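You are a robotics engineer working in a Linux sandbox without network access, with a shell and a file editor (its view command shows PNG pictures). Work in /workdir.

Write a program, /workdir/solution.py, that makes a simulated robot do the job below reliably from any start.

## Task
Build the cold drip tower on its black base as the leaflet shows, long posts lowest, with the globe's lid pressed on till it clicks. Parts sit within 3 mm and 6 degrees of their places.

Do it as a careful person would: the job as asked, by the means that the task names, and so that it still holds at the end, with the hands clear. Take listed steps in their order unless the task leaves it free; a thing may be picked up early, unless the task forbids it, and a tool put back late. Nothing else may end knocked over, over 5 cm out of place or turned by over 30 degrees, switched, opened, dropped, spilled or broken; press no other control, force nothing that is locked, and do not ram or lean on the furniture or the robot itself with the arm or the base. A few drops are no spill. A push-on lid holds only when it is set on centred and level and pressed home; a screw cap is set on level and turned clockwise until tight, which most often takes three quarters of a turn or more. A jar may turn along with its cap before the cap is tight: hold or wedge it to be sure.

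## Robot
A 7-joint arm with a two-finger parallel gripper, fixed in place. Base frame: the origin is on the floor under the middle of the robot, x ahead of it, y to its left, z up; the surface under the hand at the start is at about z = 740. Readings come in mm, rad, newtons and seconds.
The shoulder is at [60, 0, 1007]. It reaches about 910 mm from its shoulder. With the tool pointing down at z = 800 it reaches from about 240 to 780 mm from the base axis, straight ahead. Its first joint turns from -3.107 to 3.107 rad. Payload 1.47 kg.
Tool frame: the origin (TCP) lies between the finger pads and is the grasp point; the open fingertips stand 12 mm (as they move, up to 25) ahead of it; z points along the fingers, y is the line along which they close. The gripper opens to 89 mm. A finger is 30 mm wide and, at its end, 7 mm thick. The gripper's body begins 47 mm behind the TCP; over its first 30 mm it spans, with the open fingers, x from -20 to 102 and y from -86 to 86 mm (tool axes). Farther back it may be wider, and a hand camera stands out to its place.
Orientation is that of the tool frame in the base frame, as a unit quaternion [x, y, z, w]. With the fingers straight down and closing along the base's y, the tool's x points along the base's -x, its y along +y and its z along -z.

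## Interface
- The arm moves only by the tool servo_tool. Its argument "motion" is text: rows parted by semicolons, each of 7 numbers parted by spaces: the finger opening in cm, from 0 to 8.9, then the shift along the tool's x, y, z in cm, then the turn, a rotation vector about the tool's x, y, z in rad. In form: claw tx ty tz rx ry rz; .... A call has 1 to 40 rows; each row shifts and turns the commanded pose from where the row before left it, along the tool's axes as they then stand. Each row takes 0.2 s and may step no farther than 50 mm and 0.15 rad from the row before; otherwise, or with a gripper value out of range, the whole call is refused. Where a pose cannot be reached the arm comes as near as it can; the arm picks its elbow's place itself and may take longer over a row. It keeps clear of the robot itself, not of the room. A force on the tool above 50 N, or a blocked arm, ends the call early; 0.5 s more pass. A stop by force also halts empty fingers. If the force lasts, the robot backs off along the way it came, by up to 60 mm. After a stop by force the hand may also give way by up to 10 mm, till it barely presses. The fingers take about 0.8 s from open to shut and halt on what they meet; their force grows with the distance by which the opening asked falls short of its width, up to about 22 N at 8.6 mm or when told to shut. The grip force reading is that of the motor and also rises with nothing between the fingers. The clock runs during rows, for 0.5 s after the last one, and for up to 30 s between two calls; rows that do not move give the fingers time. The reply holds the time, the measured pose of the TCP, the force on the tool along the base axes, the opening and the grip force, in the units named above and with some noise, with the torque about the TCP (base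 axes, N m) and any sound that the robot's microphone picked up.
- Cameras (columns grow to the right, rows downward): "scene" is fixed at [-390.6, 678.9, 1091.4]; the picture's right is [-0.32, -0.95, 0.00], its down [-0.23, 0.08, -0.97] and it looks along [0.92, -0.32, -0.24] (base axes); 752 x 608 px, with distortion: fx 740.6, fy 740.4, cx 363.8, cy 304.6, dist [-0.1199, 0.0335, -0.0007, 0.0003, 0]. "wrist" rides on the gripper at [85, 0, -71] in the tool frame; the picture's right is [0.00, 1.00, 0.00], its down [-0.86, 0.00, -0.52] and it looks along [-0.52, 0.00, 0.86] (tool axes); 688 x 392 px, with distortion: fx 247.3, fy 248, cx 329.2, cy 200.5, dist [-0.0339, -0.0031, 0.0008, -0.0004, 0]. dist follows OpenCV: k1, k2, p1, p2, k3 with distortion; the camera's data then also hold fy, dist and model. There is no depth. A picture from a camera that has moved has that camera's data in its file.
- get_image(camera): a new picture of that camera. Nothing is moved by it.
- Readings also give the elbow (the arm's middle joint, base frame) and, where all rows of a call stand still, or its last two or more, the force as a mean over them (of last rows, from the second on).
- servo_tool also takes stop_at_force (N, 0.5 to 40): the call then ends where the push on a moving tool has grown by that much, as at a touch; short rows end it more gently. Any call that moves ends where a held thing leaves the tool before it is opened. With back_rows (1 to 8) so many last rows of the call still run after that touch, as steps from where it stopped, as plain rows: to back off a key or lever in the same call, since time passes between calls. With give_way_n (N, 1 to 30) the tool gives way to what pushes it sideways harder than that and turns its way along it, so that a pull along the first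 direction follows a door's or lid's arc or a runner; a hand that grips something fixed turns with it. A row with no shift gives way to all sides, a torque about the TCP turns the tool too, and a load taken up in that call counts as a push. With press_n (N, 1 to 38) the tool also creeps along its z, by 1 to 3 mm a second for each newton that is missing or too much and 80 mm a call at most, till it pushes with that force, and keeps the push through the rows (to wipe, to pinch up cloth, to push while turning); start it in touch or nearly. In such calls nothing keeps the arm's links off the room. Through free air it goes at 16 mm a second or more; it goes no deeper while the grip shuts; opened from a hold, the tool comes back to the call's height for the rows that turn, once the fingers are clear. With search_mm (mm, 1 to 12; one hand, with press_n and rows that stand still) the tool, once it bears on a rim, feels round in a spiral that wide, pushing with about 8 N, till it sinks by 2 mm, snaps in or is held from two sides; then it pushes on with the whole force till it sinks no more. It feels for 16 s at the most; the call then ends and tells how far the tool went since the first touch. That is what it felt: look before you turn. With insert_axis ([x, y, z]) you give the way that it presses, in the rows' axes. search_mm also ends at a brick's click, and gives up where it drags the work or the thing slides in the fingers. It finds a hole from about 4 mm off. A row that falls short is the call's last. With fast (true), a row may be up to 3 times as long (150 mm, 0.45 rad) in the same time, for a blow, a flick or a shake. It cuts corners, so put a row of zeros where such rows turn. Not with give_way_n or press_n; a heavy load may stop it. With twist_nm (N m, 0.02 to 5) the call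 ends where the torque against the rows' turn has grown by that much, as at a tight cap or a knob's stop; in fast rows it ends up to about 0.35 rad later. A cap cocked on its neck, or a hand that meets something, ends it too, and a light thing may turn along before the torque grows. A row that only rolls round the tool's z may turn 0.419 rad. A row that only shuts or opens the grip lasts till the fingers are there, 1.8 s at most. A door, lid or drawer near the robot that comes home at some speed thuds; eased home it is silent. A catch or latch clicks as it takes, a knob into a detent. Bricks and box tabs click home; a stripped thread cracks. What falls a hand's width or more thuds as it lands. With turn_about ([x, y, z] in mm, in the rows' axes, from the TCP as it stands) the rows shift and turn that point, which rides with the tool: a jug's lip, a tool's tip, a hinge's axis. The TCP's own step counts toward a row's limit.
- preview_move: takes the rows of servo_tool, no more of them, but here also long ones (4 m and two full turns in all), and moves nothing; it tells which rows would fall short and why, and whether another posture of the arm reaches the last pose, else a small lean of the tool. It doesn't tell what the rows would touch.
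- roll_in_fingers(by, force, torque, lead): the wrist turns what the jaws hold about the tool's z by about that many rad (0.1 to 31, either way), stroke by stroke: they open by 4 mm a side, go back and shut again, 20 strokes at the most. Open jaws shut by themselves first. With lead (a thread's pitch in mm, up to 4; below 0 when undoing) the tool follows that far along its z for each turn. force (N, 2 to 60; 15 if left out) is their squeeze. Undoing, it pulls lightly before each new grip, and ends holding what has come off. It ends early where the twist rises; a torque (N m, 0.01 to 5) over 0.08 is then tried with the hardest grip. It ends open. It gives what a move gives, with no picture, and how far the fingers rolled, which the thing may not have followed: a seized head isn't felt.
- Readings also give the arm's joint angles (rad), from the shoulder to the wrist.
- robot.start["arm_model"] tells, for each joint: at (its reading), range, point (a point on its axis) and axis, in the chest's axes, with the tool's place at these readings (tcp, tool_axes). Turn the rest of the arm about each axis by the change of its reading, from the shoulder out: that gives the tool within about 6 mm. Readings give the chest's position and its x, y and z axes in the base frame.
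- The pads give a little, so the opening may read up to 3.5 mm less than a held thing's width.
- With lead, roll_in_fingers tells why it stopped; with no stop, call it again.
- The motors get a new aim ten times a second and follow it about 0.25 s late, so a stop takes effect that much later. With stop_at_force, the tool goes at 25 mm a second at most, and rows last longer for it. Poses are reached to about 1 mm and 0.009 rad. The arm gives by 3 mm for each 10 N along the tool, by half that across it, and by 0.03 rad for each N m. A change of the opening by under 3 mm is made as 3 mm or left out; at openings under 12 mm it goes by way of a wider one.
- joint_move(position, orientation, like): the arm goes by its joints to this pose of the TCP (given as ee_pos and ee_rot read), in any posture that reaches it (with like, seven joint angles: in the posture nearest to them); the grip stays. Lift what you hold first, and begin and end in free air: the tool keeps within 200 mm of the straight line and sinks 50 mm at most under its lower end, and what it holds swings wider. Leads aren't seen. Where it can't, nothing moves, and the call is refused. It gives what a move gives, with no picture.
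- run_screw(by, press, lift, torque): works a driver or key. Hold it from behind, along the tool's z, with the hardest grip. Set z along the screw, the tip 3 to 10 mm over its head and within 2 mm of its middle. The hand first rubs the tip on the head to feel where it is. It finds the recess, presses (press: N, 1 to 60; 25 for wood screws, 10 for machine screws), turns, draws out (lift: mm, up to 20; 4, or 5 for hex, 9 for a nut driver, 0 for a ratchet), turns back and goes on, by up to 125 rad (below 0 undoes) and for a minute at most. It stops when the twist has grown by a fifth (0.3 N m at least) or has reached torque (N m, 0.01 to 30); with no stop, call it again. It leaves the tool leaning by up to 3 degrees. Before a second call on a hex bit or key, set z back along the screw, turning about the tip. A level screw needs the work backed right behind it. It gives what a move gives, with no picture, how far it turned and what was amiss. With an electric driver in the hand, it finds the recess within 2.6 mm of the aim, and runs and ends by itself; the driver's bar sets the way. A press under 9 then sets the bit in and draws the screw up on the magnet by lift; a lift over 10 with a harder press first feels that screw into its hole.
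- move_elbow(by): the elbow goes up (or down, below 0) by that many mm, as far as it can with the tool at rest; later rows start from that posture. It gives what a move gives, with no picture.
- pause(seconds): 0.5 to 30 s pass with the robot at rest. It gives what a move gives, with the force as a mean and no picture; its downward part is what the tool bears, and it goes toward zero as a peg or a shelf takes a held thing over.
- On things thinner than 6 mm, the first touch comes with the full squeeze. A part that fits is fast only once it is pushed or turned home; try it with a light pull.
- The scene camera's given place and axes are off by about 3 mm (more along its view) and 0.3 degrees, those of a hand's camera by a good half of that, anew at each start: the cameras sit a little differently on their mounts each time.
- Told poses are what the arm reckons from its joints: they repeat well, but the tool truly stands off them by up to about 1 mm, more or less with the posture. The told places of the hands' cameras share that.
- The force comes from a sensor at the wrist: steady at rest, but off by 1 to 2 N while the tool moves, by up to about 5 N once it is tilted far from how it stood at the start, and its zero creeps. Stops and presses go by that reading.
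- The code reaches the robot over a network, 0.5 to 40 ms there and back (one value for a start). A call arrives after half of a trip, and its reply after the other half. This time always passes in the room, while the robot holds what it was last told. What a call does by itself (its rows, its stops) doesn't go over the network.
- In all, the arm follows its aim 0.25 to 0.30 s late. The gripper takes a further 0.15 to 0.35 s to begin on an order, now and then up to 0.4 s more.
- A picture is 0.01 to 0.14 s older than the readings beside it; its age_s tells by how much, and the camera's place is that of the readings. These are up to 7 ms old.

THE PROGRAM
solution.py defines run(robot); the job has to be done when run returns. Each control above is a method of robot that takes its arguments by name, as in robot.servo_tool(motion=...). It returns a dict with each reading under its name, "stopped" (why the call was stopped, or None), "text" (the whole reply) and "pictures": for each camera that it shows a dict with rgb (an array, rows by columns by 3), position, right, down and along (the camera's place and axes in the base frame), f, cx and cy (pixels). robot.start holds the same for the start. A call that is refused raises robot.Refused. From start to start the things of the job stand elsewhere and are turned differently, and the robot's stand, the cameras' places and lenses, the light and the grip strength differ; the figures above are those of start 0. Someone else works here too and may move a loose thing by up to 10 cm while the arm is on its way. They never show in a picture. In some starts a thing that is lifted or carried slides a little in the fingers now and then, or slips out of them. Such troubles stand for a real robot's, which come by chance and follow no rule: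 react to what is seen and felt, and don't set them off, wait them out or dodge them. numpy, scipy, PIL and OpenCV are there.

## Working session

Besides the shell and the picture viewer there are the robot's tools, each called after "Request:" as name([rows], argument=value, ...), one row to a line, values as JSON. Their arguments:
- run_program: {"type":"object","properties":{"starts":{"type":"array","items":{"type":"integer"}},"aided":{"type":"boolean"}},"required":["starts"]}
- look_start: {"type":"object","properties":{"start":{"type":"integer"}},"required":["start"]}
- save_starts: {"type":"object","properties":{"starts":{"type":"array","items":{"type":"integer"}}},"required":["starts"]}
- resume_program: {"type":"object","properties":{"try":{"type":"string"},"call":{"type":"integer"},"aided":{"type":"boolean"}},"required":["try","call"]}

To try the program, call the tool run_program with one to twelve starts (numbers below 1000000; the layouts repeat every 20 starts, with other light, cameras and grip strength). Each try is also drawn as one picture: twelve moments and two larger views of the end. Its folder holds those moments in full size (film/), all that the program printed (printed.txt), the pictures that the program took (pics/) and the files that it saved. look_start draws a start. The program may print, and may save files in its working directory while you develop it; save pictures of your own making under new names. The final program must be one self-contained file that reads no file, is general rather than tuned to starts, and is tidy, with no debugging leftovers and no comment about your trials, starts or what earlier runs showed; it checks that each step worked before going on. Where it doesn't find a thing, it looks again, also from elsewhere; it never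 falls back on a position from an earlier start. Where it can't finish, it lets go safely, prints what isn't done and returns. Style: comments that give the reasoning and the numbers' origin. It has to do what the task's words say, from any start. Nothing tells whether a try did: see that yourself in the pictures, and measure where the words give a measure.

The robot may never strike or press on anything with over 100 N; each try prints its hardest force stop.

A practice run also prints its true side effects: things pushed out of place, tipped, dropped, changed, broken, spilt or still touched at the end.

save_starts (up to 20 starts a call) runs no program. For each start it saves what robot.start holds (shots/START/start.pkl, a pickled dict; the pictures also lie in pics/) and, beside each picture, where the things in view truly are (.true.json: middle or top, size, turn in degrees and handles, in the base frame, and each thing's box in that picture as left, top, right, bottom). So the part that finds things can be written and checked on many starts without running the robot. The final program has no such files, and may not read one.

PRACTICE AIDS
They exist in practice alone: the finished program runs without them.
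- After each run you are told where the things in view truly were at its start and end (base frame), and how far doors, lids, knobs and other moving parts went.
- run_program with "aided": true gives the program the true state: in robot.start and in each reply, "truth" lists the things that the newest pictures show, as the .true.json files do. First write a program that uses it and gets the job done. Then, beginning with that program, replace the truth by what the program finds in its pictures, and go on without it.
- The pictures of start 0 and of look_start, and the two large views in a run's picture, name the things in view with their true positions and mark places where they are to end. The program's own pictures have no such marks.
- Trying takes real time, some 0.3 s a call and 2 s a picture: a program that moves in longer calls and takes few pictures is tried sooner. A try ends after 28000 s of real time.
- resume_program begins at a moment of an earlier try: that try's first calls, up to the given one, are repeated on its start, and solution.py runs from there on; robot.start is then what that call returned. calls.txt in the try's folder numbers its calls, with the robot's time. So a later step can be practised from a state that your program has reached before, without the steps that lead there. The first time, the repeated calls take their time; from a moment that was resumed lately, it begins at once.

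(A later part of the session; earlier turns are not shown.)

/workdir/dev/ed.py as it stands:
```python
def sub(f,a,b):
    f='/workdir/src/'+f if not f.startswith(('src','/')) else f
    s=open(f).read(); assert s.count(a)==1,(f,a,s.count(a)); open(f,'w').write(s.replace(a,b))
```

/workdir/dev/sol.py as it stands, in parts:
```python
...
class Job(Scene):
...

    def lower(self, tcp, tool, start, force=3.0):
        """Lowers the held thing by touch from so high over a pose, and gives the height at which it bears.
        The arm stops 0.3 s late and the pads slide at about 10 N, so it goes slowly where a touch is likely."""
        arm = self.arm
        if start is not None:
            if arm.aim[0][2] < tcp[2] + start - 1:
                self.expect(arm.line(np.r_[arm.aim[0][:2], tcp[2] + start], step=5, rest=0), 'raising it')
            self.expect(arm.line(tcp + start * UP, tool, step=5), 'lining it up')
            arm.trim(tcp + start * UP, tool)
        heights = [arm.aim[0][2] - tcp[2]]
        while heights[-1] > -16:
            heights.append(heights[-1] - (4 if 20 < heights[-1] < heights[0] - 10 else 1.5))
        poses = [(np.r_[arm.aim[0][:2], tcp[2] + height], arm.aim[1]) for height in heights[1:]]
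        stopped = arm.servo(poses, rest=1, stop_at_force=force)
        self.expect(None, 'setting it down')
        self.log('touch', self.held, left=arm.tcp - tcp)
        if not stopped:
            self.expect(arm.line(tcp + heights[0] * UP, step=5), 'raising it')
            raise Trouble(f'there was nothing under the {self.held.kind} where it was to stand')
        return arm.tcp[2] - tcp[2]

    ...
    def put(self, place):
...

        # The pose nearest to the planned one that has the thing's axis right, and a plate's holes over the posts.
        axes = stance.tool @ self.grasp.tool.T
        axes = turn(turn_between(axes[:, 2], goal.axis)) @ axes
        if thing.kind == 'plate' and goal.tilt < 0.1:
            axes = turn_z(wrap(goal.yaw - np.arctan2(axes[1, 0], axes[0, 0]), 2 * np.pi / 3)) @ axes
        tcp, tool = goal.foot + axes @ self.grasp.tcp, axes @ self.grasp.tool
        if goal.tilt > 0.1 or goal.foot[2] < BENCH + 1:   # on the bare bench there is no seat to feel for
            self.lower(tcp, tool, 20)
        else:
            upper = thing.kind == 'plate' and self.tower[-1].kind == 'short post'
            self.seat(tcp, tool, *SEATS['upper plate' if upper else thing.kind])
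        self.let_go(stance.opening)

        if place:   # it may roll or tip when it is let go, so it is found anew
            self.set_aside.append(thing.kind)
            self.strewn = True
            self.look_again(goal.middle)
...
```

```bash
cd /workdir; cat src/40_plan.py; cat dev/t2.py
```

```text
# ------------------------------------------------------------------------------------------- planning

DOWN = np.diag([1.0, -1.0, -1.0])   # the tool pointing down with its camera on the +x side
CAMERA_PLACE = np.array([85.0, 0.0, -71.0])                                      # in tool axes, from the task
CAMERA_AXES = np.array([[0, 1, 0], [-0.857, 0, -0.515], [-0.515, 0, 0.857]]).T   # right, down, along


def to_polar(tcp, tool):
    """A pose as seen from the shoulder's axis: distance, bearing, height, the tool's lean (about the outward
    and the sideways direction; below 0 about the latter points it outward) and its twist (0: camera outward)."""
    bearing = np.arctan2(tcp[1], tcp[0] - SHOULDER[0])
    local = turn_z(-bearing) @ tool @ DOWN
    lean = turn_between(UP, local[:, 2])
    twist = turn(-lean) @ local
    return np.array([flat_gap(tcp, SHOULDER), bearing, tcp[2], lean[0], lean[1], np.arctan2(twist[1, 0], twist[0, 0])])


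def from_polar(polar):
    polar = np.asarray(polar, float)
    tcp = SHOULDER * [1, 1, 0] + polar[..., :1] * level(polar[..., 1]) + polar[..., 2:3] * UP
    return tcp, turn_z(polar[..., 1]) @ turn(polar[..., 3:6] * [1, 1, 0]) @ turn_z(polar[..., 5]) @ DOWN


def dot(a, b):
    return np.sum(a * b, -1, keepdims=True)


def posture(tcp, tool):
    """How the arm stands at each pose with its elbow up: elbow, wrist, flange, and a strain that is 0 in
    comfort and 1 at a limit. The lengths are those of the arm's model: upper arm 297.7, forearm 351.2 with its
    axis 12.75 degrees off the line to the wrist, then 76 across and 247 along the tool."""
    along = tool[..., 2]
    flange = tcp - 247 * along
    outward = unit(np.cross(along, np.cross(UP, flange - SHOULDER)))
    across = outward
    for _ in range(4):
        wrist = flange - 76 * across
        span = np.linalg.norm(wrist - SHOULDER, axis=-1, keepdims=True)
        line = (wrist - SHOULDER) / span
        above = unit(UP - line * line[..., 2:])
        cosine = np.clip((297.7 ** 2 + span ** 2 - 351.2 ** 2) / (2 * 297.7 * span), -1, 1)
        elbow = SHOULDER + 297.7 * (cosine * line + np.sqrt(1 - cosine ** 2) * above)
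        forearm = unit(wrist - elbow)
        forearm = np.cos(0.2225) * forearm + np.sin(0.2225) * np.cross(np.cross(above, line), forearm)
        bend = forearm - along * dot(forearm, along)
        across = unit(bend + 0.05 * outward)
    roll = np.arctan2(dot(np.cross(across, tool[..., 0]), along), dot(across, tool[..., 0]))
    strains = [ramp(span, 590, 645), ramp(span, 265, 195),                    # stretched out, folded up
               ramp(np.linalg.norm(bend, axis=-1, keepdims=True), 0.45, 0.16),   # the wrist straight, where it flips
               ramp(dot(forearm, along), -0.3, -0.75),                        # the wrist bent back on the forearm
               ramp(dot(across, outward), 0.2, -0.5),                         # the forearm rolled over
               ramp(np.abs(roll), 1.7, 2.65)]                                 # the last joint ends at 3.05
    return elbow, wrist, flange, np.max(strains, 0)[..., 0]


@functools.lru_cache(maxsize=None)
def hand_points(opening):
    """Points on the hand, how far the hand may stand out between them and past its rough model, and the
    numbers of a few of them, one in each 25 mm cube, that serve for a first rough test."""
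    blocks = hand_blocks(opening)
    fine = [index < 8 and index % 4 < 2 for index in range(len(blocks))]
    skins = [block_skin(corners, 5 if near else 10) for corners, near in zip(blocks, fine)]
    points = np.concatenate(skins)
    _, few, cubes = np.unique(points // 25, axis=0, return_index=True, return_inverse=True)
    return points, np.repeat(np.where(fine, 0.0, 2.5), [len(skin) for skin in skins]), few, cubes.ravel()


def room(points, slack, things, bench=True):
    """For each row of points, the least distance to the things and to the bench, less the points' slack."""
    least = (points[..., 2] - BENCH - slack).min(-1) if bench else np.full(points.shape[:-2], 99.0)
    for thing in things:
        least = np.minimum(least, (thing.distance(points) - slack).min(-1))
    return least


def hand_room(tcp, tool, opening, things, bench=True):
    """The same for the hand at each of the poses; it is exact up to 25 mm."""
    points, slack, few, cubes = hand_points(round(2 * opening) / 2)
    least = (tcp[:, 2:] + tool[:, 2] @ points.T - BENCH - slack).min(1) if bench else np.full(len(tcp), 99.0)
    rough = tcp[:, None] + points[few] @ tool.transpose(0, 2, 1)
    for thing in things:
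        close = thing.distance(rough) < 60
        poses, near = close.any(1), close.any(0)[cubes]
        if poses.any():
            placed = tcp[poses, None] + points[near] @ tool[poses].transpose(0, 2, 1)
            least[poses] = np.minimum(least[poses], room(placed, slack[near], [thing], bench=False))
    return least


def arm_room(tcp, tool, things):
    """The same for the forearm and wrist, taken as 110 and 92 mm thick; the elbow strays a little from the top."""
    elbow, wrist, flange, _ = posture(tcp, tool)
    spine = np.concatenate([np.linspace(elbow, wrist, 14, axis=1), np.linspace(wrist, flange, 4, axis=1),
                            np.linspace(flange, tcp - 170 * tool[..., 2], 4, axis=1)], 1)
    return room(spine, np.r_[np.full(14, 55.0), np.full(8, 46.0)], things)


# How each kind is held: the height on it where the pads' middle goes, its width there, how far the fingertips
# reach past that, and how far it is lifted and lowered in a straight line to clear its seat.
HOLDS = {
    'carafe': (65, 43.6, 8, 25), 'long post': (80, 18, 12, 25), 'short post': (56, 18, 12, 25),
    'plate': (6.5, 53.7, 5, 35), 'cylinder': (62, 53.7, 10, 40), 'disc': (31, 11.7, 4.5, 55),
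    'spreader': (11.5, 55.8, 4.5, 20), 'globe': (87, 47.3, 8, 35), 'lid': (12.5, 51.7, 5.5, 20),
    'rod': (90, 18, 5.5, 92),
}
# Further holds, for moving aside a part that lies with its usual hold out of reach: height and width again.
SIDE_HOLDS = {'carafe': [(20, 66.2)], 'long post': [(50, 18), (18, 18)], 'short post': [(35, 18), (15, 18)],
              'cylinder': [(42, 53.7)], 'globe': [(47, 74.2)], 'rod': [(56, 6), (36, 6)]}
# How far over its seat a part's foot enters what it goes into, and at what height it bears if it misses.
SEATS = {
    'carafe': (6, 6), 'long post': (12, 10.5), 'short post': (11, 10.5), 'plate': (23, 23), 'cylinder': (28, 14),
    'disc': (43, 43), 'spreader': (6, 6), 'upper plate': (12, 12), 'globe': (21, 11), 'lid': (6, 6), 'rod': (79, 79),
}
BACK_OFF = 55.0   # the hand comes and goes along its own axis over this distance

# The hand's pose in a thing's own axes, and the height and width at which the pads meet the thing.
Grasp = collections.namedtuple('Grasp', 'tcp tool height width')
# The hand's pose on a thing where it stands, the opening that it comes and goes with, and how awkward that is.
Stance = collections.namedtuple('Stance', 'tcp tool grasp opening cost')


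def grasp_on(thing, height, width, pitch, spin):
    """The grasp that pinches a thing across its axis, pitched about the line between the pads and spun about
    that axis."""
    tool = turn_z(spin) @ turn([0, -pitch, 0]) @ DOWN
    # A plate is too wide for the hand, so one finger goes into its hole. The flat pad meets the hole's wall
    # with its corners, 17 mm from the middle, and the other pad meets the rim at 71.
    pinch = height * UP + (44 * level(spin + np.pi / 2) if thing.kind == 'plate' else 0)
    # Pitched fingers take the thing nearer their lower corner, which keeps that corner off what lies beneath.
    tcp = pinch - tool @ [-8 * np.sin(pitch), 0, fingertip(width) - HOLDS[thing.kind][2]]
    if thing.tilt > 1 and width < 20:
        # A slim thing that lies is taken with the other corner, which stays 2 mm over what it lies on.
        under = np.array([np.sign(pitch), 0, 0])
        depth = np.clip(thing.place(pinch)[2] - BENCH, 4, max(width / 2, 6)) - 2
        corners = tcp + np.array([[-15, 0, fingertip(width)], [15, 0, fingertip(width)]]) @ tool.T
        tcp = tcp - under * max((corners @ under).max() - depth, 0)
    return Grasp(tcp, tool, height, width)


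def grasps_on(thing, aside):
    """All grasps worth trying, each with the angle between the hand and the thing's axis and with how poor it is."""
    fallen, plate = thing.tilt > 0.1, thing.kind == 'plate'
    holds = [HOLDS[thing.kind][:2]] + SIDE_HOLDS.get(thing.kind, []) * (aside and fallen)
    # A plate is best pinched half way between two of its small holes, where the posts' pins come through.
    offs = np.radians(np.arange(-60, 60, 12)) if plate else [0]
    for pitch in np.radians(sorted(range(-120, 121, 8) if fallen else range(-96, 97, 8), key=abs)):
        for off in offs:
            for hold in holds:
                yield grasp_on(thing, *hold, pitch, off - np.pi / 6 * plate), abs(pitch), off ** 2 + (hold != holds[0])
    if plate and aside and fallen:   # on its edge it is pinched by its faces, with the fingertips 22 mm in from the rim
        for off in offs:
            for roll in (0, np.pi):
                tool = turn_z(off) @ turn([0, -np.pi / 2, 0]) @ turn_z(np.pi / 2 + roll)
                yield Grasp(6 * UP - (49 + fingertip(12)) * tool[:, 2], tool, 6, 12), np.pi / 2, 0


def best_stance(thing, grasp, others, placing=False, failed=()):
    """The best way for the hand to stand on a thing with this grasp, or None; it shuns stances like the failed ones.
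    The grasp may be spun freely about the thing's axis, but by thirds where a plate's holes have to meet the posts."""
    width, rise, fallen = grasp.width, HOLDS[thing.kind][3], thing.tilt > 0.1
    by_thirds = thing.kind == 'plate' and not (fallen and placing)
    spins = np.radians(np.arange(0, 360, 120 if by_thirds else 10))
    if fallen and thing.kind != 'plate':   # one of the spins has the pads side by side and level
        spins += np.arctan2(thing.axes[2, 1], thing.axes[2, 0])
    spun = thing.axes @ turn_z(spins)
    tcp, tool = thing.foot + spun @ grasp.tcp, spun @ grasp.tool
    strain = np.max([posture(place, tool)[3] for place in (tcp, tcp - BACK_OFF * tool[..., 2], tcp + rise * UP)], 0)
    keep = (strain < 1) & (hand_room(tcp, tool, width, []) > (-3 if placing and not fallen else 0.8))
    if not keep.any():
        return None
    tcp, tool, strain = tcp[keep], tool[keep], strain[keep]
    back, above = tcp - BACK_OFF * tool[..., 2], tcp + rise * UP
    twist = np.array([to_polar(*pose)[5] for pose in zip(tcp, tool)])
    links = np.minimum(arm_room(tcp, tool, others), arm_room(back, tool, others))
    cost = (3 * strain ** 2 + 0.15 * twist ** 2 + 1.5 * np.arccos(np.clip(-tool[:, 2, 2], -1, 1)) ** 2
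            + np.where(links > 0, 4 * ramp(links, 30, 0) ** 2, np.inf))
    for stance in failed:
        cost += 3 * ((np.linalg.norm(tcp - stance.tcp, axis=1) < 15) & (np.sum(tool * stance.tool, (1, 2)) > 2.85))
    shut = np.minimum(hand_room(tcp, tool, width, others, bench=False), hand_room(above, tool, width, others))
    # Inside the cylinder the fingers, whose model is a little stout, have room for 2.5 mm a side and no more.
    inside = placing and thing.kind == 'disc' and thing.foot[2] > BENCH + 50
    best = None
    for gap in (2.5,) if inside else (2.5, 6.0) if placing else (4.0, 7.0, 10.0):
        opening = min(width + 2 * gap, 88)
        clear = np.min([shut] + [hand_room(tcp + share * (back - tcp), tool, opening, others, bench=False)
                                 for share in (0, 0.25, 0.5, 1)], 0)
        total = cost + np.where(clear > (-2 if inside else 0.5), 3 * ramp(clear, 8, -2) ** 2, np.inf) + 1.0 / gap
        if fallen:   # pads that are not level come nearer to the bench as they open, and its height is known to 2 mm
            total[hand_room(tcp, tool, opening, []) < 0.8 + 4 * np.abs(tool[:, 2, 1])] = np.inf
        i = np.argmin(total)
        if np.isfinite(total[i]) and (best is None or total[i] < best.cost):
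            best = Stance(tcp[i], tool[i], grasp, opening, total[i])
    return best


def plan_move(thing, goals, others, failed=(), aside=False):
    """The stance for picking a thing up that serves best also at one of the goals, and that goal. The goals all
    have the same tilt, and each comes with what it costs later on. Gives None twice if there is no way."""
    best, least = (None, None), np.inf
    itself, tilt, soonest = Thing(thing.kind, (0, 0, 0)), goals[0][0].tilt, min(later for _, later in goals)
    # The hand has to lean at least by the difference between its angle to the thing's axis and the thing's tilt.
    trials = [(grasp, poor + (angle - tilt) ** 2, 1.5 * (angle - thing.tilt) ** 2, 1.5 * (angle - tilt) ** 2)
              for grasp, angle, poor in grasps_on(thing, aside)]
    for grasp, poor, lean_here, lean_there in sorted(trials, key=lambda trial: sum(trial[1:])):
        if poor + lean_here + lean_there + soonest > least:
            break
        if hand_room(grasp.tcp[None], grasp.tool[None], grasp.width + 2, [itself], bench=False) < -0.3:
            continue
        pick = best_stance(thing, grasp, others, failed=failed)
        for goal, later in goals if pick else []:
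            if poor + pick.cost + lean_there + later < least:
                cost = poor + pick.cost + cost_of(best_stance(goal, grasp, others, placing=True))
                if cost + later < least:
                    best, least = (pick._replace(cost=cost), goal), cost + later
    return best


def cost_of(stance):
    return stance.cost if stance else np.inf


def lying_on(thing, others):
    """Those of the others that lifting the thing would take along."""
    skin = thing.place(thing.shape.skin(6))
    swept = skin + np.arange(5, HOLDS[thing.kind][3], 5)[:, None, None] * UP
    return [other for other in others if other.middle[2] > thing.middle[2] and other.distance(swept).min() < -3]


def plan_shove(thing, others, inland):
    """A level stroke of the shut fingertips that pushes a part about 45 mm toward free room, but not away from the
    inland cells of the bench: the hand's first place, its axes and its last place. Gives None if there is none."""
    skin = thing.place(thing.shape.skin(5))
    ways = level(np.radians(np.arange(0, 360, 15)))
    clear = room(skin + np.multiply.outer([0, 15, 30, 45], ways)[:, :, None], 0, others, bench=False)
    base = next(other for other in others if other.kind == 'base')
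    # The hand has room from about 200 mm off the tower's middle, and works best 470 mm from the shoulder's axis.
    worth = [min(gap, 30) + min(flat_gap(end, base.foot), 200) / 3 - abs(flat_gap(end, SHOULDER) - 470) / 6
             for gap, end in zip(clear[-1], thing.heart + 45 * ways)]
    # Hands that are nearly upright and little twisted come first.
    leans = [(0, 0), *(0.4 * ways[::3, :2]), *(0.8 * ways[::3, :2])]
    tools = from_polar([[*to_polar(thing.heart, DOWN)[:3], *lean, twist] for lean in leans
                        for twist in sorted(np.arange(-2, 2.1, 0.5), key=abs)])[1]
    lowest = np.r_[thing.heart[:2], skin[:, 2].min()] - fingertip(0) * tools[..., 2]
    lowest[:, 2] += np.abs(tools[:, 2, :2]) @ [15, 7]   # for the fingertips' lowest corner
    # The fingertips pass just over what the part lies on, or else over the posts' board or a plate beside it.
    for i, lift in itertools.product(np.argsort(worth)[::-1], (3, 13)):
        now, then = (np.linalg.norm((inland - thing.heart - far * ways[i])[:, :2], axis=1).min() for far in (0, 45))
        if clear[1:, i].min() < min(clear[0, i], 0) - 1 or then > now + CELL:
            continue   # it would push something else along, or go toward the bench's edge
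        first, fits = lowest + lift * UP, np.arange(len(tools))
        for _ in range(20):
            first[hand_room(first, tools, 0, [thing], bench=False) < 3] -= 5 * ways[i]
        for along, off in itertools.product((0, 50, 17, 34), (0, 25, BACK_OFF)):
            tcp, tool = (first + along * ways[i] - off * tools[..., 2])[fits], tools[fits]
            fits = fits[(hand_room(tcp, tool, 0, others if along else others + [thing]) > 1.5)
                        & (arm_room(tcp, tool, others) > 0) & (posture(tcp, tool)[3] < 0.9)]
        if len(fits):
            return first[fits[0]], tools[fits[0]], first[fits[0]] + 50 * ways[i]
    return None


def polar_path(corners):
    """Poses along straight lines in polar terms, a row of the servo apart at most."""
    steps = [corners[0][None]]
    for a, b in zip(corners[:-1], corners[1:]):
        change = np.abs(b - a)
        length = np.linalg.norm([change[0], change[2], change[1] * max(a[0], b[0])])
        count = int(max(length / 36, (np.linalg.norm(change[3:5]) + change[5] + change[1]) / 0.13)) + 1
        steps.append(np.linspace(a, b, count + 1)[1:])
    return from_polar(np.concatenate(steps))


def plan_path(start, end, opening, load, things, floor):
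    """A path between two polar poses: the lowest one from the floor up that is in reach and leaves 25 mm round the
    hand, the arm and the load (points in tool axes), or near its ends about as much as there is at those ends."""

    def raised(polar, height, ease):
        """A pose over this one; where that is out of reach it is drawn in, and its lean is eased."""
        polar = polar.copy()
        polar[2] = max(polar[2], height)
        polar[3:5] *= ease
        while polar[0] > 300 and np.linalg.norm(posture(*from_polar(polar))[1] - SHOULDER) > 625:
            polar[0] -= 10
        return polar

    best, least = None, np.inf
    lowest = max(min(start[2], end[2]), floor)
    for height in [lowest, *np.arange(max(start[2], end[2], floor), 1240, 35)]:
        for ease in (1.0, 0.4) if np.abs([start[3:5], end[3:5]]).max() > 0.2 else (1.0,):
            tcp, tool = polar_path([start, raised(start, height, 1), raised(start, height, ease),
                                    raised(end, height, ease), raised(end, height, 1), end])
            clear = np.minimum(hand_room(tcp, tool, opening, things), arm_room(tcp, tool, things))
            if len(load):
                clear = np.minimum(clear, room(tcp[:, None] + load @ tool.transpose(0, 2, 1), 0, things))
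            from_ends = [np.maximum(clear[i], 0) - 1 + 0.2 * np.linalg.norm(tcp - tcp[i], axis=1) for i in (0, -1)]
            wanted = np.minimum(25, np.min(from_ends, 0))
            strain = posture(tcp, tool)[3]
            flaw = np.max(wanted - clear, initial=0) + 15 * (strain[1:-1] >= 1).any()
            if flaw + (height - lowest) / 100 < least:
                best, least = (tcp, tool), flaw + (height - lowest) / 100
            if flaw == 0:
                return best
    return best


def looking_at(point, eye, twist=0.0):
    """The tool's pose with its camera at eye and the point a little above the picture's middle, where the
    fingers do not cover it. The camera is on the hand's outer side, or so much twisted away from there."""
    sight = unit(point - eye)
    right = turn_z(twist) @ unit(np.cross(eye - SHOULDER, UP))
    right = unit(right - sight * (right @ sight))
    along = turn(-0.25 * right) @ sight
    tool = Rotation.from_matrix(np.c_[right, np.cross(along, right), along] @ CAMERA_AXES.T).as_matrix()
    return eye - tool @ CAMERA_PLACE, tool


def viewpoints(point, distance, count, opening, things):
    """Poses of the hand that show a point from so many different sides."""
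    bearing = np.arctan2(point[1], point[0] - SHOULDER[0])
    sights = unit(np.array([np.tan(slant) * level(bearing + side) + UP for slant in (0.3, 0.6, 0.85)
                            for side in np.radians(np.arange(0, 360, 30))]))
    eyes = np.concatenate([point + scale * distance * sights for scale in (1, 1.25, 1.6)])
    sights = np.tile(sights, (3, 1))
    tcp, tool = (np.array(column) for column in zip(*[looking_at(point, eye) for eye in eyes]))
    clear = np.minimum(hand_room(tcp, tool, opening, things), arm_room(tcp, tool, things))
    blockers = [thing for thing in things if thing.distance(point) > 10]
    covered = np.array([hidden(point[None], eye, blockers)[0] for eye in eyes])
    strain = posture(tcp, tool)[3]
    # The fingertips stay above the height of the loose parts, as one of those may not be where it was seen.
    usable = (strain < 0.9) & (clear > 25) & (tcp[:, 2] > BENCH + 145)
    far = np.linalg.norm(eyes - point, axis=1) / distance
    worth = np.where(usable, -2.5 * strain - 0.5 * covered - 0.4 * far, -np.inf)
    chosen = []
    while len(chosen) < count and np.isfinite(worth).any():
        apart = np.min([np.linalg.norm(sights - sights[i], axis=1) for i in chosen], 0) if chosen else 1 - sights[:, 2]
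        chosen.append(np.argmax(worth + np.minimum(apart, 0.9)))
        worth[chosen[-1]] = -np.inf
    return [(tcp[i], tool[i]) for i in chosen]


from tv import *
import time
KIT=['base','carafe']+['long post','short post']*3+['plate']*2+['cylinder','disc','spreader','globe','lid','rod']
ims=[]
for d in [runs()[int(a)] for a in sys.argv[1:]] or runs():
    S=shots(d)[:8]; V=mkviews([s['pic'] for s in S]); TT=alltruth(S); t0=time.time()
    b=[t for t in TT if t['name']=='tower base'][0]['centre']
    grid=bench_map(b,640); bench=find_bench(V,grid); L=find_leaflets(V,grid,bench); t1=time.time()
    allowed=bench.copy()
    for l in L:
        q=(grid-l.foot)@turn_z(l.yaw); allowed&=~((abs(q[...,0])<230)&(q[...,1]>0))
    F=find_parts(['base','plate','plate'],V,grid,allowed,L); fit([(f,freedom(3,0,0,.05)) for f in F],V,F,mount=freedom(1.2,2.5,.003,.003)); F+=find_parts([k for k in KIT if k not in('base','plate')],V,grid,allowed,L+F); t2=time.time(); R=find_rack(V,grid,allowed)
    out=[]
    for t in TT:
        c=[f for f in F if f.kind==NAMES[t['name']]]
        if not c: out.append('MISSING '+t['name']); continue
        f=min(c,key=lambda f:flat_gap(f.middle,t['centre'])); p=f.place(f.shape.skin(3)); mid=(p.min(0)+p.max(0))/2; e=mid-t['centre']; e[2]=(p[:,2].min()-t['foot_top_z'][0])*(t['tilt']<5)
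        ye=np.degrees(wrap(f.yaw-np.radians(t['yaw']+90),np.radians(120))) if f.kind in('base','plate') else 0
        if np.linalg.norm(e)>4.5 or abs(np.degrees(f.tilt)-t['tilt'])>3 or abs(ye)>1.5 or f.score<0.45: out.append(f"{f.kind} e{e} tilt {np.degrees(f.tilt):.0f}/{t['tilt']} yaw {ye:.1f} s{f.score:.2f}")
    print(d[-3:],'%.1f %.1f %.1f'%(t1-t0,t2-t1,time.time()-t2),len(L),'rack',len(R),out,' '.join('%s %.2f'%(f.kind[:3],f.score) for f in F if f.kind in('cylinder','globe','carafe','disc','rod')))
    ims.append(cv2.resize(draw(V[5],F+L+R,sc=2),None,fx=.5,fy=.5,interpolation=cv2.INTER_AREA))
mont(ims[:8],2,'/tmp/v/a.png')
```

```bash
cd /workdir; python3 - <<'E'
import sys; sys.path.insert(0,'dev')
from ed import sub
sub('src/60_job.py','def lower(self, tcp, tool, start, force=3.0):','def lower(self, tcp, tool, start, force=3.0, depth=16):')
sub('src/60_job.py','while heights[-1] > -16:','while heights[-1] > -depth:')
sub('src/60_job.py','self.lower(tcp, tool, 20)\n','self.lower(tcp, tool, 20, depth=40)\n')
E
cat src/[0-9]*.py > dev/sol.py; cd dev; cat tv.py | head -40; timeout 570 python3 t2.py 2>&1 | tail -30
```

```text
import sys; sys.path.insert(0,'/workdir/dev')
from data import *; from sol import *; from mont import mont
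np.set_printoptions(precision=2,suppress=True,linewidth=170)
NAMES={'tower base':'base','small carafe':'carafe','long post':'long post','short post':'short post','tower plate':'plate','grounds cylinder':'cylinder','filter disc':'disc','drip spreader':'spreader','water globe':'globe','globe lid':'lid','drip valve rod':'rod'}
RC=np.array([[0,1,0],[-0.8572,0,-0.515],[-0.515,0,0.8572]])
def hand_of(p,w=88.8):
    R=Rotation.from_matrix(np.array([p['right'],p['down'],p['along']]).T@RC).as_matrix(); return np.array(p['position'])-R@[85,0,-71.],R,w
def mkviews(pics,cam=None,w=88.8):
    cam=cam or Camera()
    if cam.wood is None: cam.wood=np.median([View(p,cam).wood for p in pics[:3]],0)
    V=[View(p,cam,hand_of(p,w)) for p in pics]
    for v,p in zip(V,pics): v.rgb=p['rgb']
    return V
def thing_of(t):
    k=NAMES[t['name']]; H=SHAPES[k].height
    x=Thing(k,[t['centre'][0],t['centre'][1],t['foot_top_z'][0]],turn_z(np.radians(t['yaw']+90))); x.t=t; return x
def loadpic(f):
    p=json.load(open(f[:-4]+'.json')); p['rgb']=cv2.imread(f)[:,:,::-1].copy(); return p
def draw(v,things,others=None,sc=3,around=None,half=60):
    im=cv2.resize(v.rgb[:,:,::-1],None,fx=sc,fy=sc,interpolation=cv2.INTER_CUBIC).copy()
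    cs,_=cv2.findContours(v.open,cv2.RETR_LIST,cv2.CHAIN_APPROX_SIMPLE); cv2.drawContours(im,[c*sc for c in cs],-1,(255,128,0),1)
    for t in things:
        if isinstance(t.shape,Block):
            c=np.array([[x,y,z] for x in(-1,1) for y in(-1,1) for z in(0,2)])*t.shape.half
            for i in range(8):
                for j in range(i):
                    if bin(i^j).count('1')==1:
                        uv,ok=v.project(t.place(np.linspace(c[i],c[j],40)))
                        for p in uv[ok]: cv2.circle(im,tuple(((p+.5)*sc).astype(int).tolist()),1,(255,0,255),-1)
            continue
        if not v.project(t.middle,margin=-40)[1]: continue
        e=Edges(t,v,things if others is None else others,3); uv=v.project(e.points)[0]; s=e.pull(np.zeros(len(uv)),1.0)[1]
        for p,q in zip(uv,s): cv2.circle(im,tuple(((p+.5)*sc).astype(int).tolist()),1,(0,int(255*min(1,q*1.5)),int(255*(1-min(1,q*1.5)))),-1)
    if around is not None:
        u=((v.project(around)[0])*sc).astype(int); im=cv2.getRectSubPix(im,(2*half*sc,2*half*sc),(float(u[0]),float(u[1])))
    return im
100 1.7 9.4 0.5 1 rack 1 [] rod 0.49 dis 0.54 car 0.62 cyl 0.61 glo 0.61
101 1.5 9.4 0.5 1 rack 1 [] rod 0.49 dis 0.59 glo 0.60 car 0.58 cyl 0.55
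102 1.6 9.4 0.5 1 rack 1 [] rod 0.52 dis 0.67 car 0.70 glo 0.68 cyl 0.54
103 1.6 9.6 0.5 1 rack 1 ['globe e[ 3.73 -3.87  0.  ] tilt 60/59 yaw 0.0 s0.63', 'rod e[-0.03 -0.42  0.  ] tilt 0/1 yaw 0.0 s0.44'] rod 0.44 dis 0.63 glo 0.63 car 0.63 cyl 0.52
104 1.5 10.0 0.5 1 rack 1 ['cylinder e[0.3  0.75 0.  ] tilt 0/0 yaw 0.0 s0.42'] rod 0.48 dis 0.45 glo 0.67 car 0.65 cyl 0.42
105 1.5 9.2 0.5 1 rack 1 [] rod 0.47 dis 0.59 glo 0.70 car 0.69 cyl 0.55
106 1.5 6.1 0.4 1 rack 1 [] rod 0.54 dis 0.60 glo 0.72 car 0.64 cyl 0.56
107 1.3 8.2 0.4 1 rack 1 [] rod 0.46 dis 0.47 glo 0.60 car 0.58 cyl 0.55
108 1.3 7.1 0.4 1 rack 1 [] rod 0.53 dis 0.58 car 0.65 glo 0.63 cyl 0.55
109 1.2 6.7 0.4 1 rack 1 [] rod 0.53 dis 0.46 car 0.66 glo 0.63 cyl 0.53
110 1.1 6.8 0.3 1 rack 1 [] rod 0.47 dis 0.57 glo 0.62 car 0.61 cyl 0.59
111 1.1 7.3 0.4 1 rack 1 [] rod 0.51 dis 0.57 car 0.69 glo 0.64 cyl 0.54
112 1.2 6.0 0.4 1 rack 1 ['MISSING drip spreader'] rod 0.50 dis 0.53 car 0.67 glo 0.58 cyl 0.54
113 1.1 6.2 0.4 1 rack 1 ['cylinder e[ 9.96 -4.44  0.  ] tilt 70/70 yaw 0.0 s0.54', 'rod e[1.48 0.41 0.  ] tilt 0/1 yaw 0.0 s0.43'] rod 0.43 dis 0.56 car 0.62 cyl 0.54 glo 0.54
114 1.1 6.0 0.4 1 rack 1 [] rod 0.52 dis 0.67 car 0.60 glo 0.60 cyl 0.55
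115 1.1 6.8 0.4 1 rack 1 [] rod 0.49 dis 0.67 glo 0.69 car 0.66 cyl 0.63
116 1.1 6.2 0.4 1 rack 1 [] rod 0.46 dis 0.51 car 0.65 glo 0.64 cyl 0.55
118 1.2 6.4 0.4 1 rack 1 ['rod e[ 0.29 -2.52  0.  ] tilt 0/1 yaw 0.0 s0.44'] rod 0.44 dis 0.61 car 0.65 glo 0.62 cyl 0.53
119 1.2 6.2 0.4 1 rack 1 [] rod 0.47 dis 0.69 car 0.72 glo 0.68 cyl 0.55
```

```bash
cd /workdir; cat src/20_see.py
```

```text
# ------------------------------------------------------------------------------------------- pictures

class Camera:
    """What all pictures of one camera share: how it truly sits on its mount, and its view of the bench wood."""

    def __init__(self):
        self.offset = np.zeros(6)   # shift and turn from the told place, in the camera's own axes
        self.wood = None

    def wood_colour(self, logs):
        """The log colour of the bench wood. The tint holds for a whole run, the brightness does not."""
        logs = logs[::3, ::3].reshape(-1, 3)
        tint = np.c_[logs[:, 0] - logs[:, 1], logs[:, 1] - logs[:, 2]]
        middle, spread = ((0.19, 0.55), (0.16, 0.32)) if self.wood is None else (-np.diff(self.wood), (0.04, 0.07))
        wood = logs[(np.abs(tint - middle) < spread).all(1) & (logs[:, 1] > np.log(70))]
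        if len(wood) < 0.05 * len(logs):
            return np.log([170.0, 145.0, 98.0]) if self.wood is None else self.wood
        colour = np.median(wood, 0)
        return colour if self.wood is None else self.wood + np.mean(colour - self.wood)


class View:
    """One picture, with its colours taken relative to the bench wood so that the light drops out."""

    def __init__(self, picture, camera, hand=None):
        self.camera = camera
        self.told_place = np.array(picture['position'], float)
        self.told_axes = Rotation.from_matrix(np.c_[picture['right'], picture['down'], picture['along']]).as_matrix()
        self.focal = np.array([picture['f'], picture.get('fy', picture['f'])])
        self.centre = np.array([picture['cx'], picture['cy']])
        self.dist = np.array(picture.get('dist', [0] * 5), float)
        self.size = np.array(picture['rgb'].shape[1::-1])
        self.offset = None

        rgb = cv2.GaussianBlur(picture['rgb'].astype(np.float32), (0, 0), 0.7) + 4
        self.wood = camera.wood_colour(np.log(rgb))
        rgb /= np.exp(self.wood).astype(np.float32)
        # Edges are sought in mixes that are linear in the colour, so that blur does not shift them. Each mix
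        # is scaled by about twice what the wood's own grain gives: redness, warmth, lightness.
        self.mixes = rgb @ np.array([[1 / 0.03, -1.35 / 0.03, 0.35 / 0.03], [0, 1 / 0.08, -1 / 0.08],
                                     [0.33 / 0.15] * 3], np.float32).T
        # In log colours grey lies at a warmth of -0.31 from the wood, and redness is 0 for both of them.
        logs = np.log(rgb)
        light, warm = logs[..., 1], logs[..., 1] - logs[..., 2]
        red = logs[..., 0] - logs[..., 1] - 0.35 * warm
        grey = ramp(warm, -0.1, -0.2) * ramp(np.abs(red), 0.08, 0.04)
        # Glass is greener than the bench, whose warmer planks are a little green too, but never as green as paint.
        tint = red + np.interp(warm, [-0.25, -0.1, 0, 0.15], [0, -0.012, 0, 0.05])
        stuffs = {'glass': (ramp(tint, -0.015, -0.05) * ramp(red, -0.24, -0.18) * ramp(warm, 0.2, 0.1)
                            * ramp(light, -1.1, -0.8)),
                  'walnut': ramp(red, 0.04, 0.1) * ramp(red, 0.34, 0.26) * ramp(light, -0.05, -0.25),
                  'copper': ramp(red, 0.16, 0.3),
                  'brass': ramp(warm, 0.18, 0.36) * ramp(red, 0.16, 0.08),
                  'steel': grey * ramp(light, -0.75, -0.55),
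                  'black': grey * ramp(light, -0.35, -0.55),
                  'wood': ramp(np.abs(red), 0.06, 0.035) * ramp(np.abs(warm), 0.17, 0.1) * ramp(light, -0.9, -0.6)}
        self.stuffs = {name: (255 * share).astype(np.uint8) for name, share in stuffs.items()}
        self.open = np.full(light.shape, 255, np.uint8)   # where the hand is not in the way
        if hand is not None:
            tcp, tool, opening = hand
            self.leave_out([tcp + block_skin(corners, 8) @ tool.T for corners in hand_blocks(opening)[:10]])

    def leave_out(self, skins):
        """Leaves out of the view what each of these sets of points encloses, and 4 pixels round that."""
        rest = np.full_like(self.open, 255)
        for points in skins:
            pixels, ahead = self.project(points, margin=-300)
            if ahead.sum() > 2:
                cv2.fillConvexPoly(rest, cv2.convexHull(pixels[ahead].astype(np.int32)), 0)
        self.open = cv2.min(self.open, cv2.erode(rest, np.ones((9, 9), np.uint8)))

    def ignoring(self, things):
        """The same view with these things left out of it."""
        view = copy.copy(self)
        view.leave_out([thing.place(thing.shape.skin(15)) for thing in things])
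        return view

    def centre_on_fingers(self, tcp, tool, opening):
        """Shifts the camera sideways so that the fingers lie evenly about the tool's middle. What they hold is
        then seen where it is reckoned to be, and its seat is measured against that."""
        across = np.arange(-60, 60.1, 0.25)
        points = np.stack(np.broadcast_arrays(15.0, across, fingertip(opening) - np.arange(3, 36, 2)[:, None]), -1)
        light = np.log(np.maximum(sample(self.mixes, self.project(tcp + points @ tool.T)[0])[..., 2], 0.1))
        slopes = np.diff(light, axis=1) * (np.abs(np.abs(across[1:]) - opening / 2 - 7) < 11)
        # An edge and its mirror image have opposite slopes, so folding them shows twice the middle's offset.
        folded = signal.fftconvolve(slopes, slopes, axes=1).sum(0)
        near = folded[len(folded) // 2 - 16:len(folded) // 2 + 17]
        self.camera.offset = self.camera.offset - [(np.argmin(near) - 16) * 0.25 / 2, 0, 0, 0, 0, 0]

    def pose(self):
        """The camera's place and axes with its mount's error taken out."""
        if self.offset is not self.camera.offset:
            self.offset = self.camera.offset
            self.corrected = self.told_place + self.told_axes @ self.offset[:3], self.told_axes @ turn(self.offset[3:])
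        return self.corrected

    def project(self, points, margin=2):
        """The pixels of points, and which of them fall in the picture."""
        place, axes = self.pose()
        local = ((points - place) @ axes).astype(np.float32)
        depth = np.maximum(local[..., 2], 1e-3)
        x, y = np.clip(local[..., 0] / depth, -3, 3), np.clip(local[..., 1] / depth, -3, 3)
        k1, k2, p1, p2, k3 = self.dist.tolist()
        r2 = x * x + y * y
        gain = 1 + r2 * (k1 + r2 * (k2 + r2 * k3))
        u = (x * gain + 2 * p1 * x * y + p2 * (r2 + 2 * x * x)) * float(self.focal[0]) + float(self.centre[0])
        v = (y * gain + p1 * (r2 + 2 * y * y) + 2 * p2 * x * y) * float(self.focal[1]) + float(self.centre[1])
        # Far off the axis the lens model folds back into the picture, hence the bound on r2.
        last_u, last_v = self.size - 1 - margin
        seen = (r2 < 4) & (u > margin) & (v > margin) & (u < last_u) & (v < last_v)
        return np.stack([u, v], -1), seen

    def shows(self, points):
        """Which of the points are in the picture and not behind the hand."""
        pixels, seen = self.project(points)
        return seen & (sample(self.open, pixels) > 200)

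    def silhouette(self, thing, from_height=0):
        """Where in the picture a turned thing is, as a mask of zeros and ones."""
        mask = np.zeros(self.open.shape, np.uint8)
        cut = thing.shape.cut[thing.shape.cut[:, 1] >= from_height]
        rings = cut[:, None, :1] * level(np.linspace(0, 2 * np.pi, 24, endpoint=False)) + cut[:, None, 1:] * UP
        pixels, seen = self.project(thing.place(rings), margin=-300)
        pixels = (pixels * 8).astype(np.int32)
        for i in np.flatnonzero(seen[:-1].all(1) & seen[1:].all(1)):
            cv2.fillConvexPoly(mask, cv2.convexHull(pixels[i:i + 2].reshape(-1, 2)), 1, shift=3)
        if cut[0, 0] > 10 and seen.all():   # what shows through a plate's hole
            ends = [cv2.fillConvexPoly(np.zeros_like(mask), pixels[i], 1, shift=3) for i in (0, -2)]
            mask[(ends[0] & ends[1]) > 0] = 0
        return mask

    def telling(self, stuff):
        """How much each pixel says on whether this stuff is there: glass shows its tint only before wood,
        and other stuffs lose theirs behind glass."""
        if stuff == 'glass':
            return cv2.min(cv2.add(self.stuffs['glass'], self.stuffs['wood']), self.open)
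        return cv2.min(255 - self.stuffs['glass'] // 2, self.open)


def sample(layer, pixels):
    """Bilinear samples of a picture at an array of pixels of any shape."""
    flat = pixels.reshape(-1, 2)
    padded = np.zeros(((len(flat) // 1024 + 1) * 1024, 2), np.float32)
    padded[:len(flat)] = flat
    values = cv2.remap(layer, padded.reshape(-1, 1024, 2), None, cv2.INTER_LINEAR, borderMode=cv2.BORDER_REPLICATE)
    return values.reshape((-1,) + layer.shape[2:])[:len(flat)].reshape(pixels.shape[:-1] + layer.shape[2:])


# ----------------------------------------------------------------------------------- fitting outlines

def cut_outline(cut, eye, step):
    """Edge points of one turned piece as seen from eye, in its own axes: the points, the edge's direction,
    the way out of the solid, and whether the edge is a border against the background or only a crease."""
    runs = np.diff(cut, axis=0)
    normals = unit(runs[:, ::-1] * [1, -1])
    away, bearing = max(np.hypot(eye[0], eye[1]), 1e-6), np.arctan2(eye[1], eye[0])
    found = []
    for (radius, height), before, after in zip(cut[1:-1], normals[:-1], normals[1:]):
        bend = before[0] * after[1] - before[1] * after[0]
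        if radius == 0 or bend <= 0:
            continue
        out = level(np.linspace(0, 2 * np.pi, max(10, int(2 * np.pi * radius / step)), endpoint=False))
        facing = [n[0] * (out @ eye - radius) + n[1] * (eye[2] - height) > 0 for n in (before, after)]
        border = facing[0] != facing[1]
        keep = border | (facing[0] & facing[1] & (bend > 0.9))
        both, out = before + after, out[keep]
        found.append((radius * out + height * UP, np.cross(UP, out), both[0] * out + both[1] * UP, border[keep]))
    for start, run, normal in zip(cut, runs, normals):
        if normal[0] < 0.05:
            continue
        cosine = (start[0] - normal[1] * (eye[2] - start[1]) / normal[0]) / away
        count = int(np.linalg.norm(run) / step)
        if abs(cosine) < 1 and count:
            radii, heights = (start + (np.arange(count)[:, None] + 0.5) / count * run).T
            for out in level(bearing + np.array([1, -1]) * np.arccos(cosine)):
                found.append((np.outer(radii, out) + np.outer(heights, UP),
                              np.tile(run[0] * out + run[1] * UP, (count, 1)),
                              np.tile(normal[0] * out + normal[1] * UP, (count, 1)), np.ones(count, bool)))
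    return [np.concatenate(column) for column in zip(*found)] if found else None


def hidden(points, eye, things):
    """Which of the points lie behind one of the things."""
    lengths = np.linalg.norm(eye - points, axis=1)
    ways = (eye - points) / lengths[:, None]
    blocked = np.zeros(len(points), bool)
    for thing in things:
        nearest = np.einsum('ij,ij->i', thing.middle - points, ways)
        inside = thing.span ** 2 - np.sum((thing.middle - points) ** 2, 1) + nearest ** 2
        rays = np.flatnonzero((inside > 0) & (nearest > -thing.span) & ~blocked)
        if len(rays):
            chord = np.sqrt(inside[rays])
            first, last = np.maximum(nearest[rays] - chord, 1), np.clip(nearest[rays] + chord, 1, lengths[rays])
            along = np.linspace(first, last, 40, axis=1)
            blocked[rays] = thing.distance(points[rays, None] + along[..., None] * ways[rays, None]).min(1) < -0.3
    return blocked


class Edges:
    """For one thing in one view: the points of its outline, and the picture's edges across each of them."""

    def __init__(self, thing, view, others, reach):
        eye = view.pose()[0]
        scale = np.linalg.norm(thing.middle - eye) / view.focal[0]
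        blockers = [thing] + [other for other in others if other is not thing and other.shape.stuff != 'glass']
        parts = []
        for cut, stuff, place in thing.shape.pieces:
            found = cut_outline(cut, (eye - thing.foot) @ thing.axes - place, max(3.5 * scale, 2.0))
            if found is not None:
                parts.append(self.search(thing, view, stuff, thing.place(found[0] + place), found[1] @ thing.axes.T,
                                         found[2] @ thing.axes.T, found[3], blockers, reach))
        self.points, self.across, self.pixel, self.offsets, self.strengths = (np.concatenate(c) for c in zip(*parts))

    @staticmethod
    def search(thing, view, stuff, points, along, outward, border, blockers, reach):
        eye, axes = view.pose()
        sight = points - eye
        across = unit(np.cross(along, sight))
        across *= np.sign(np.einsum('ij,ij->i', across, outward))[:, None]
        keep = view.shows(points)
        keep[keep] = ~hidden(points[keep] + 0.6 * (across + unit(outward))[keep], eye, blockers)
        points, across, sight, border = points[keep], across[keep], sight[keep], border[keep]
        # Half-pixel steps across the edge, each the mean of three samples along it.
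        pixel = (sight @ axes[:, 2]) / view.focal[0]
        steps = np.arange(-2 * reach - 5, 2 * reach + 6) / 2
        lines = points[:, None] + steps[:, None] * (pixel[:, None] * across)[:, None]
        beside = (pixel[:, None] * unit(np.cross(sight, across)))[:, None]
        pixels = view.project(np.stack([lines - 1.2 * beside, lines, lines + 1.2 * beside]))[0]
        mixes = sample(view.mixes, pixels).mean(0)
        change = mixes[:, 4:] - mixes[:, :-4]
        if stuff == 'glass':
            # Glass makes whatever lies behind it greener, so only a rise in redness outward counts in full.
            change[..., 0] *= np.where(border[:, None] & (change[..., 0] < 0), 0.3, 1.3)
        slope = np.linalg.norm(change, axis=-1)[:, 2:-2]
        before, here, after = slope[:, :-2], slope[:, 1:-1], slope[:, 2:]
        peak = (here > before) & (here >= after) & (sample(view.open, pixels[1])[:, 5:-5] > 200)
        offsets = steps[5:-5] + 0.25 * peak * (before - after) / np.minimum(before - 2 * here + after, -1e-6)
        strengths = peak * here ** 3 / (here ** 3 + 1.0)
        if stuff is not None:
            # An edge counts for more where the part's own colour ends at it.
            share = sample(view.stuffs[stuff], pixels).mean(0) / 255
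            ends = np.clip(0.45 + 0.55 * (share[:, :-10] - share[:, 10:]) + 0.2 * share[:, :-10], 0.1, 1)
            strengths *= np.where(border[:, None], ends, 0.3)
        else:
            strengths *= 0.6
        return points, across, pixel, offsets, strengths

    def rates(self, pivot):
        """How many pixels each point moves across its edge for a shift, and for a turn about the pivot."""
        return np.c_[self.across, np.cross(self.points - pivot, self.across)] / self.pixel[:, None]

    def pull(self, moved, window):
        """Each point's miss to the edges within about a window of it, and how sure that is."""
        miss = self.offsets - moved[:, None]
        weights = self.strengths * np.exp(-0.5 * (miss / window) ** 2)
        total = weights.sum(1)
        return (weights * miss).sum(1) / (total + 1e-9), np.minimum(total, 1)


def freedom(sideways=0.0, upward=0.0, tilt=0.0, yaw=0.0):
    """The motions that a fit may make, as columns scaled by how far off each is likely to be."""
    spreads = np.array([sideways, sideways, upward, tilt, tilt, yaw])
    return np.diag(spreads)[:, spreads > 0]


def fit(jobs, views, others, reaches=(8, 4, 3), mount=None):
    """Moves each (thing, freedom) of jobs so that its outline falls on the edges in the views. With mount,
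    a freedom too, the views' camera is corrected as well. Gives each thing's share of outline on an edge."""
    sizes = [free.shape[1] for _, free in jobs] + [0 if mount is None else mount.shape[1]]
    slots = np.split(np.arange(sum(sizes)), np.cumsum(sizes)[:-1])
    total = np.zeros(sum(sizes))
    for reach in reaches:
        terms = []
        for index, (thing, free) in enumerate(jobs):
            for view in views:
                if not view.project(thing.middle, margin=-40)[1]:
                    continue
                edges = Edges(thing, view, others, reach)
                rates = np.zeros((len(edges.points), len(total)))
                rates[:, slots[index]] = edges.rates(thing.middle) @ free
                if mount is not None:
                    eye, axes = view.pose()
                    rates[:, slots[-1]] = -edges.rates(eye) @ np.kron(np.eye(2), axes) @ mount
                terms.append((index, edges, rates))
        step = np.zeros(len(total))
        for window in np.geomspace(reach / 2, 0.8, 6):
            # Neighbouring points err together, so each counts as if it were good to 2 pixels only.
            normal, right = 4 * np.eye(len(total)), -4 * (total + step)
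            for _, edges, rates in terms:
                miss, sure = edges.pull(rates @ step, window)
                normal += (rates.T * sure) @ rates
                right += (rates.T * sure) @ miss
            step += np.linalg.solve(normal, right)
        total += step
        for (thing, free), slot in zip(jobs, slots):
            thing.shift(free @ step[slot])
        if mount is not None:
            views[0].camera.offset = views[0].camera.offset + mount @ step[slots[-1]]
    support = np.zeros((len(jobs), 2))
    for index, edges, rates in terms:
        support[index] += edges.pull(rates @ step, 1.0)[1].sum(), len(rates)
    return support[:, 0] / np.maximum(support[:, 1], 20)
```

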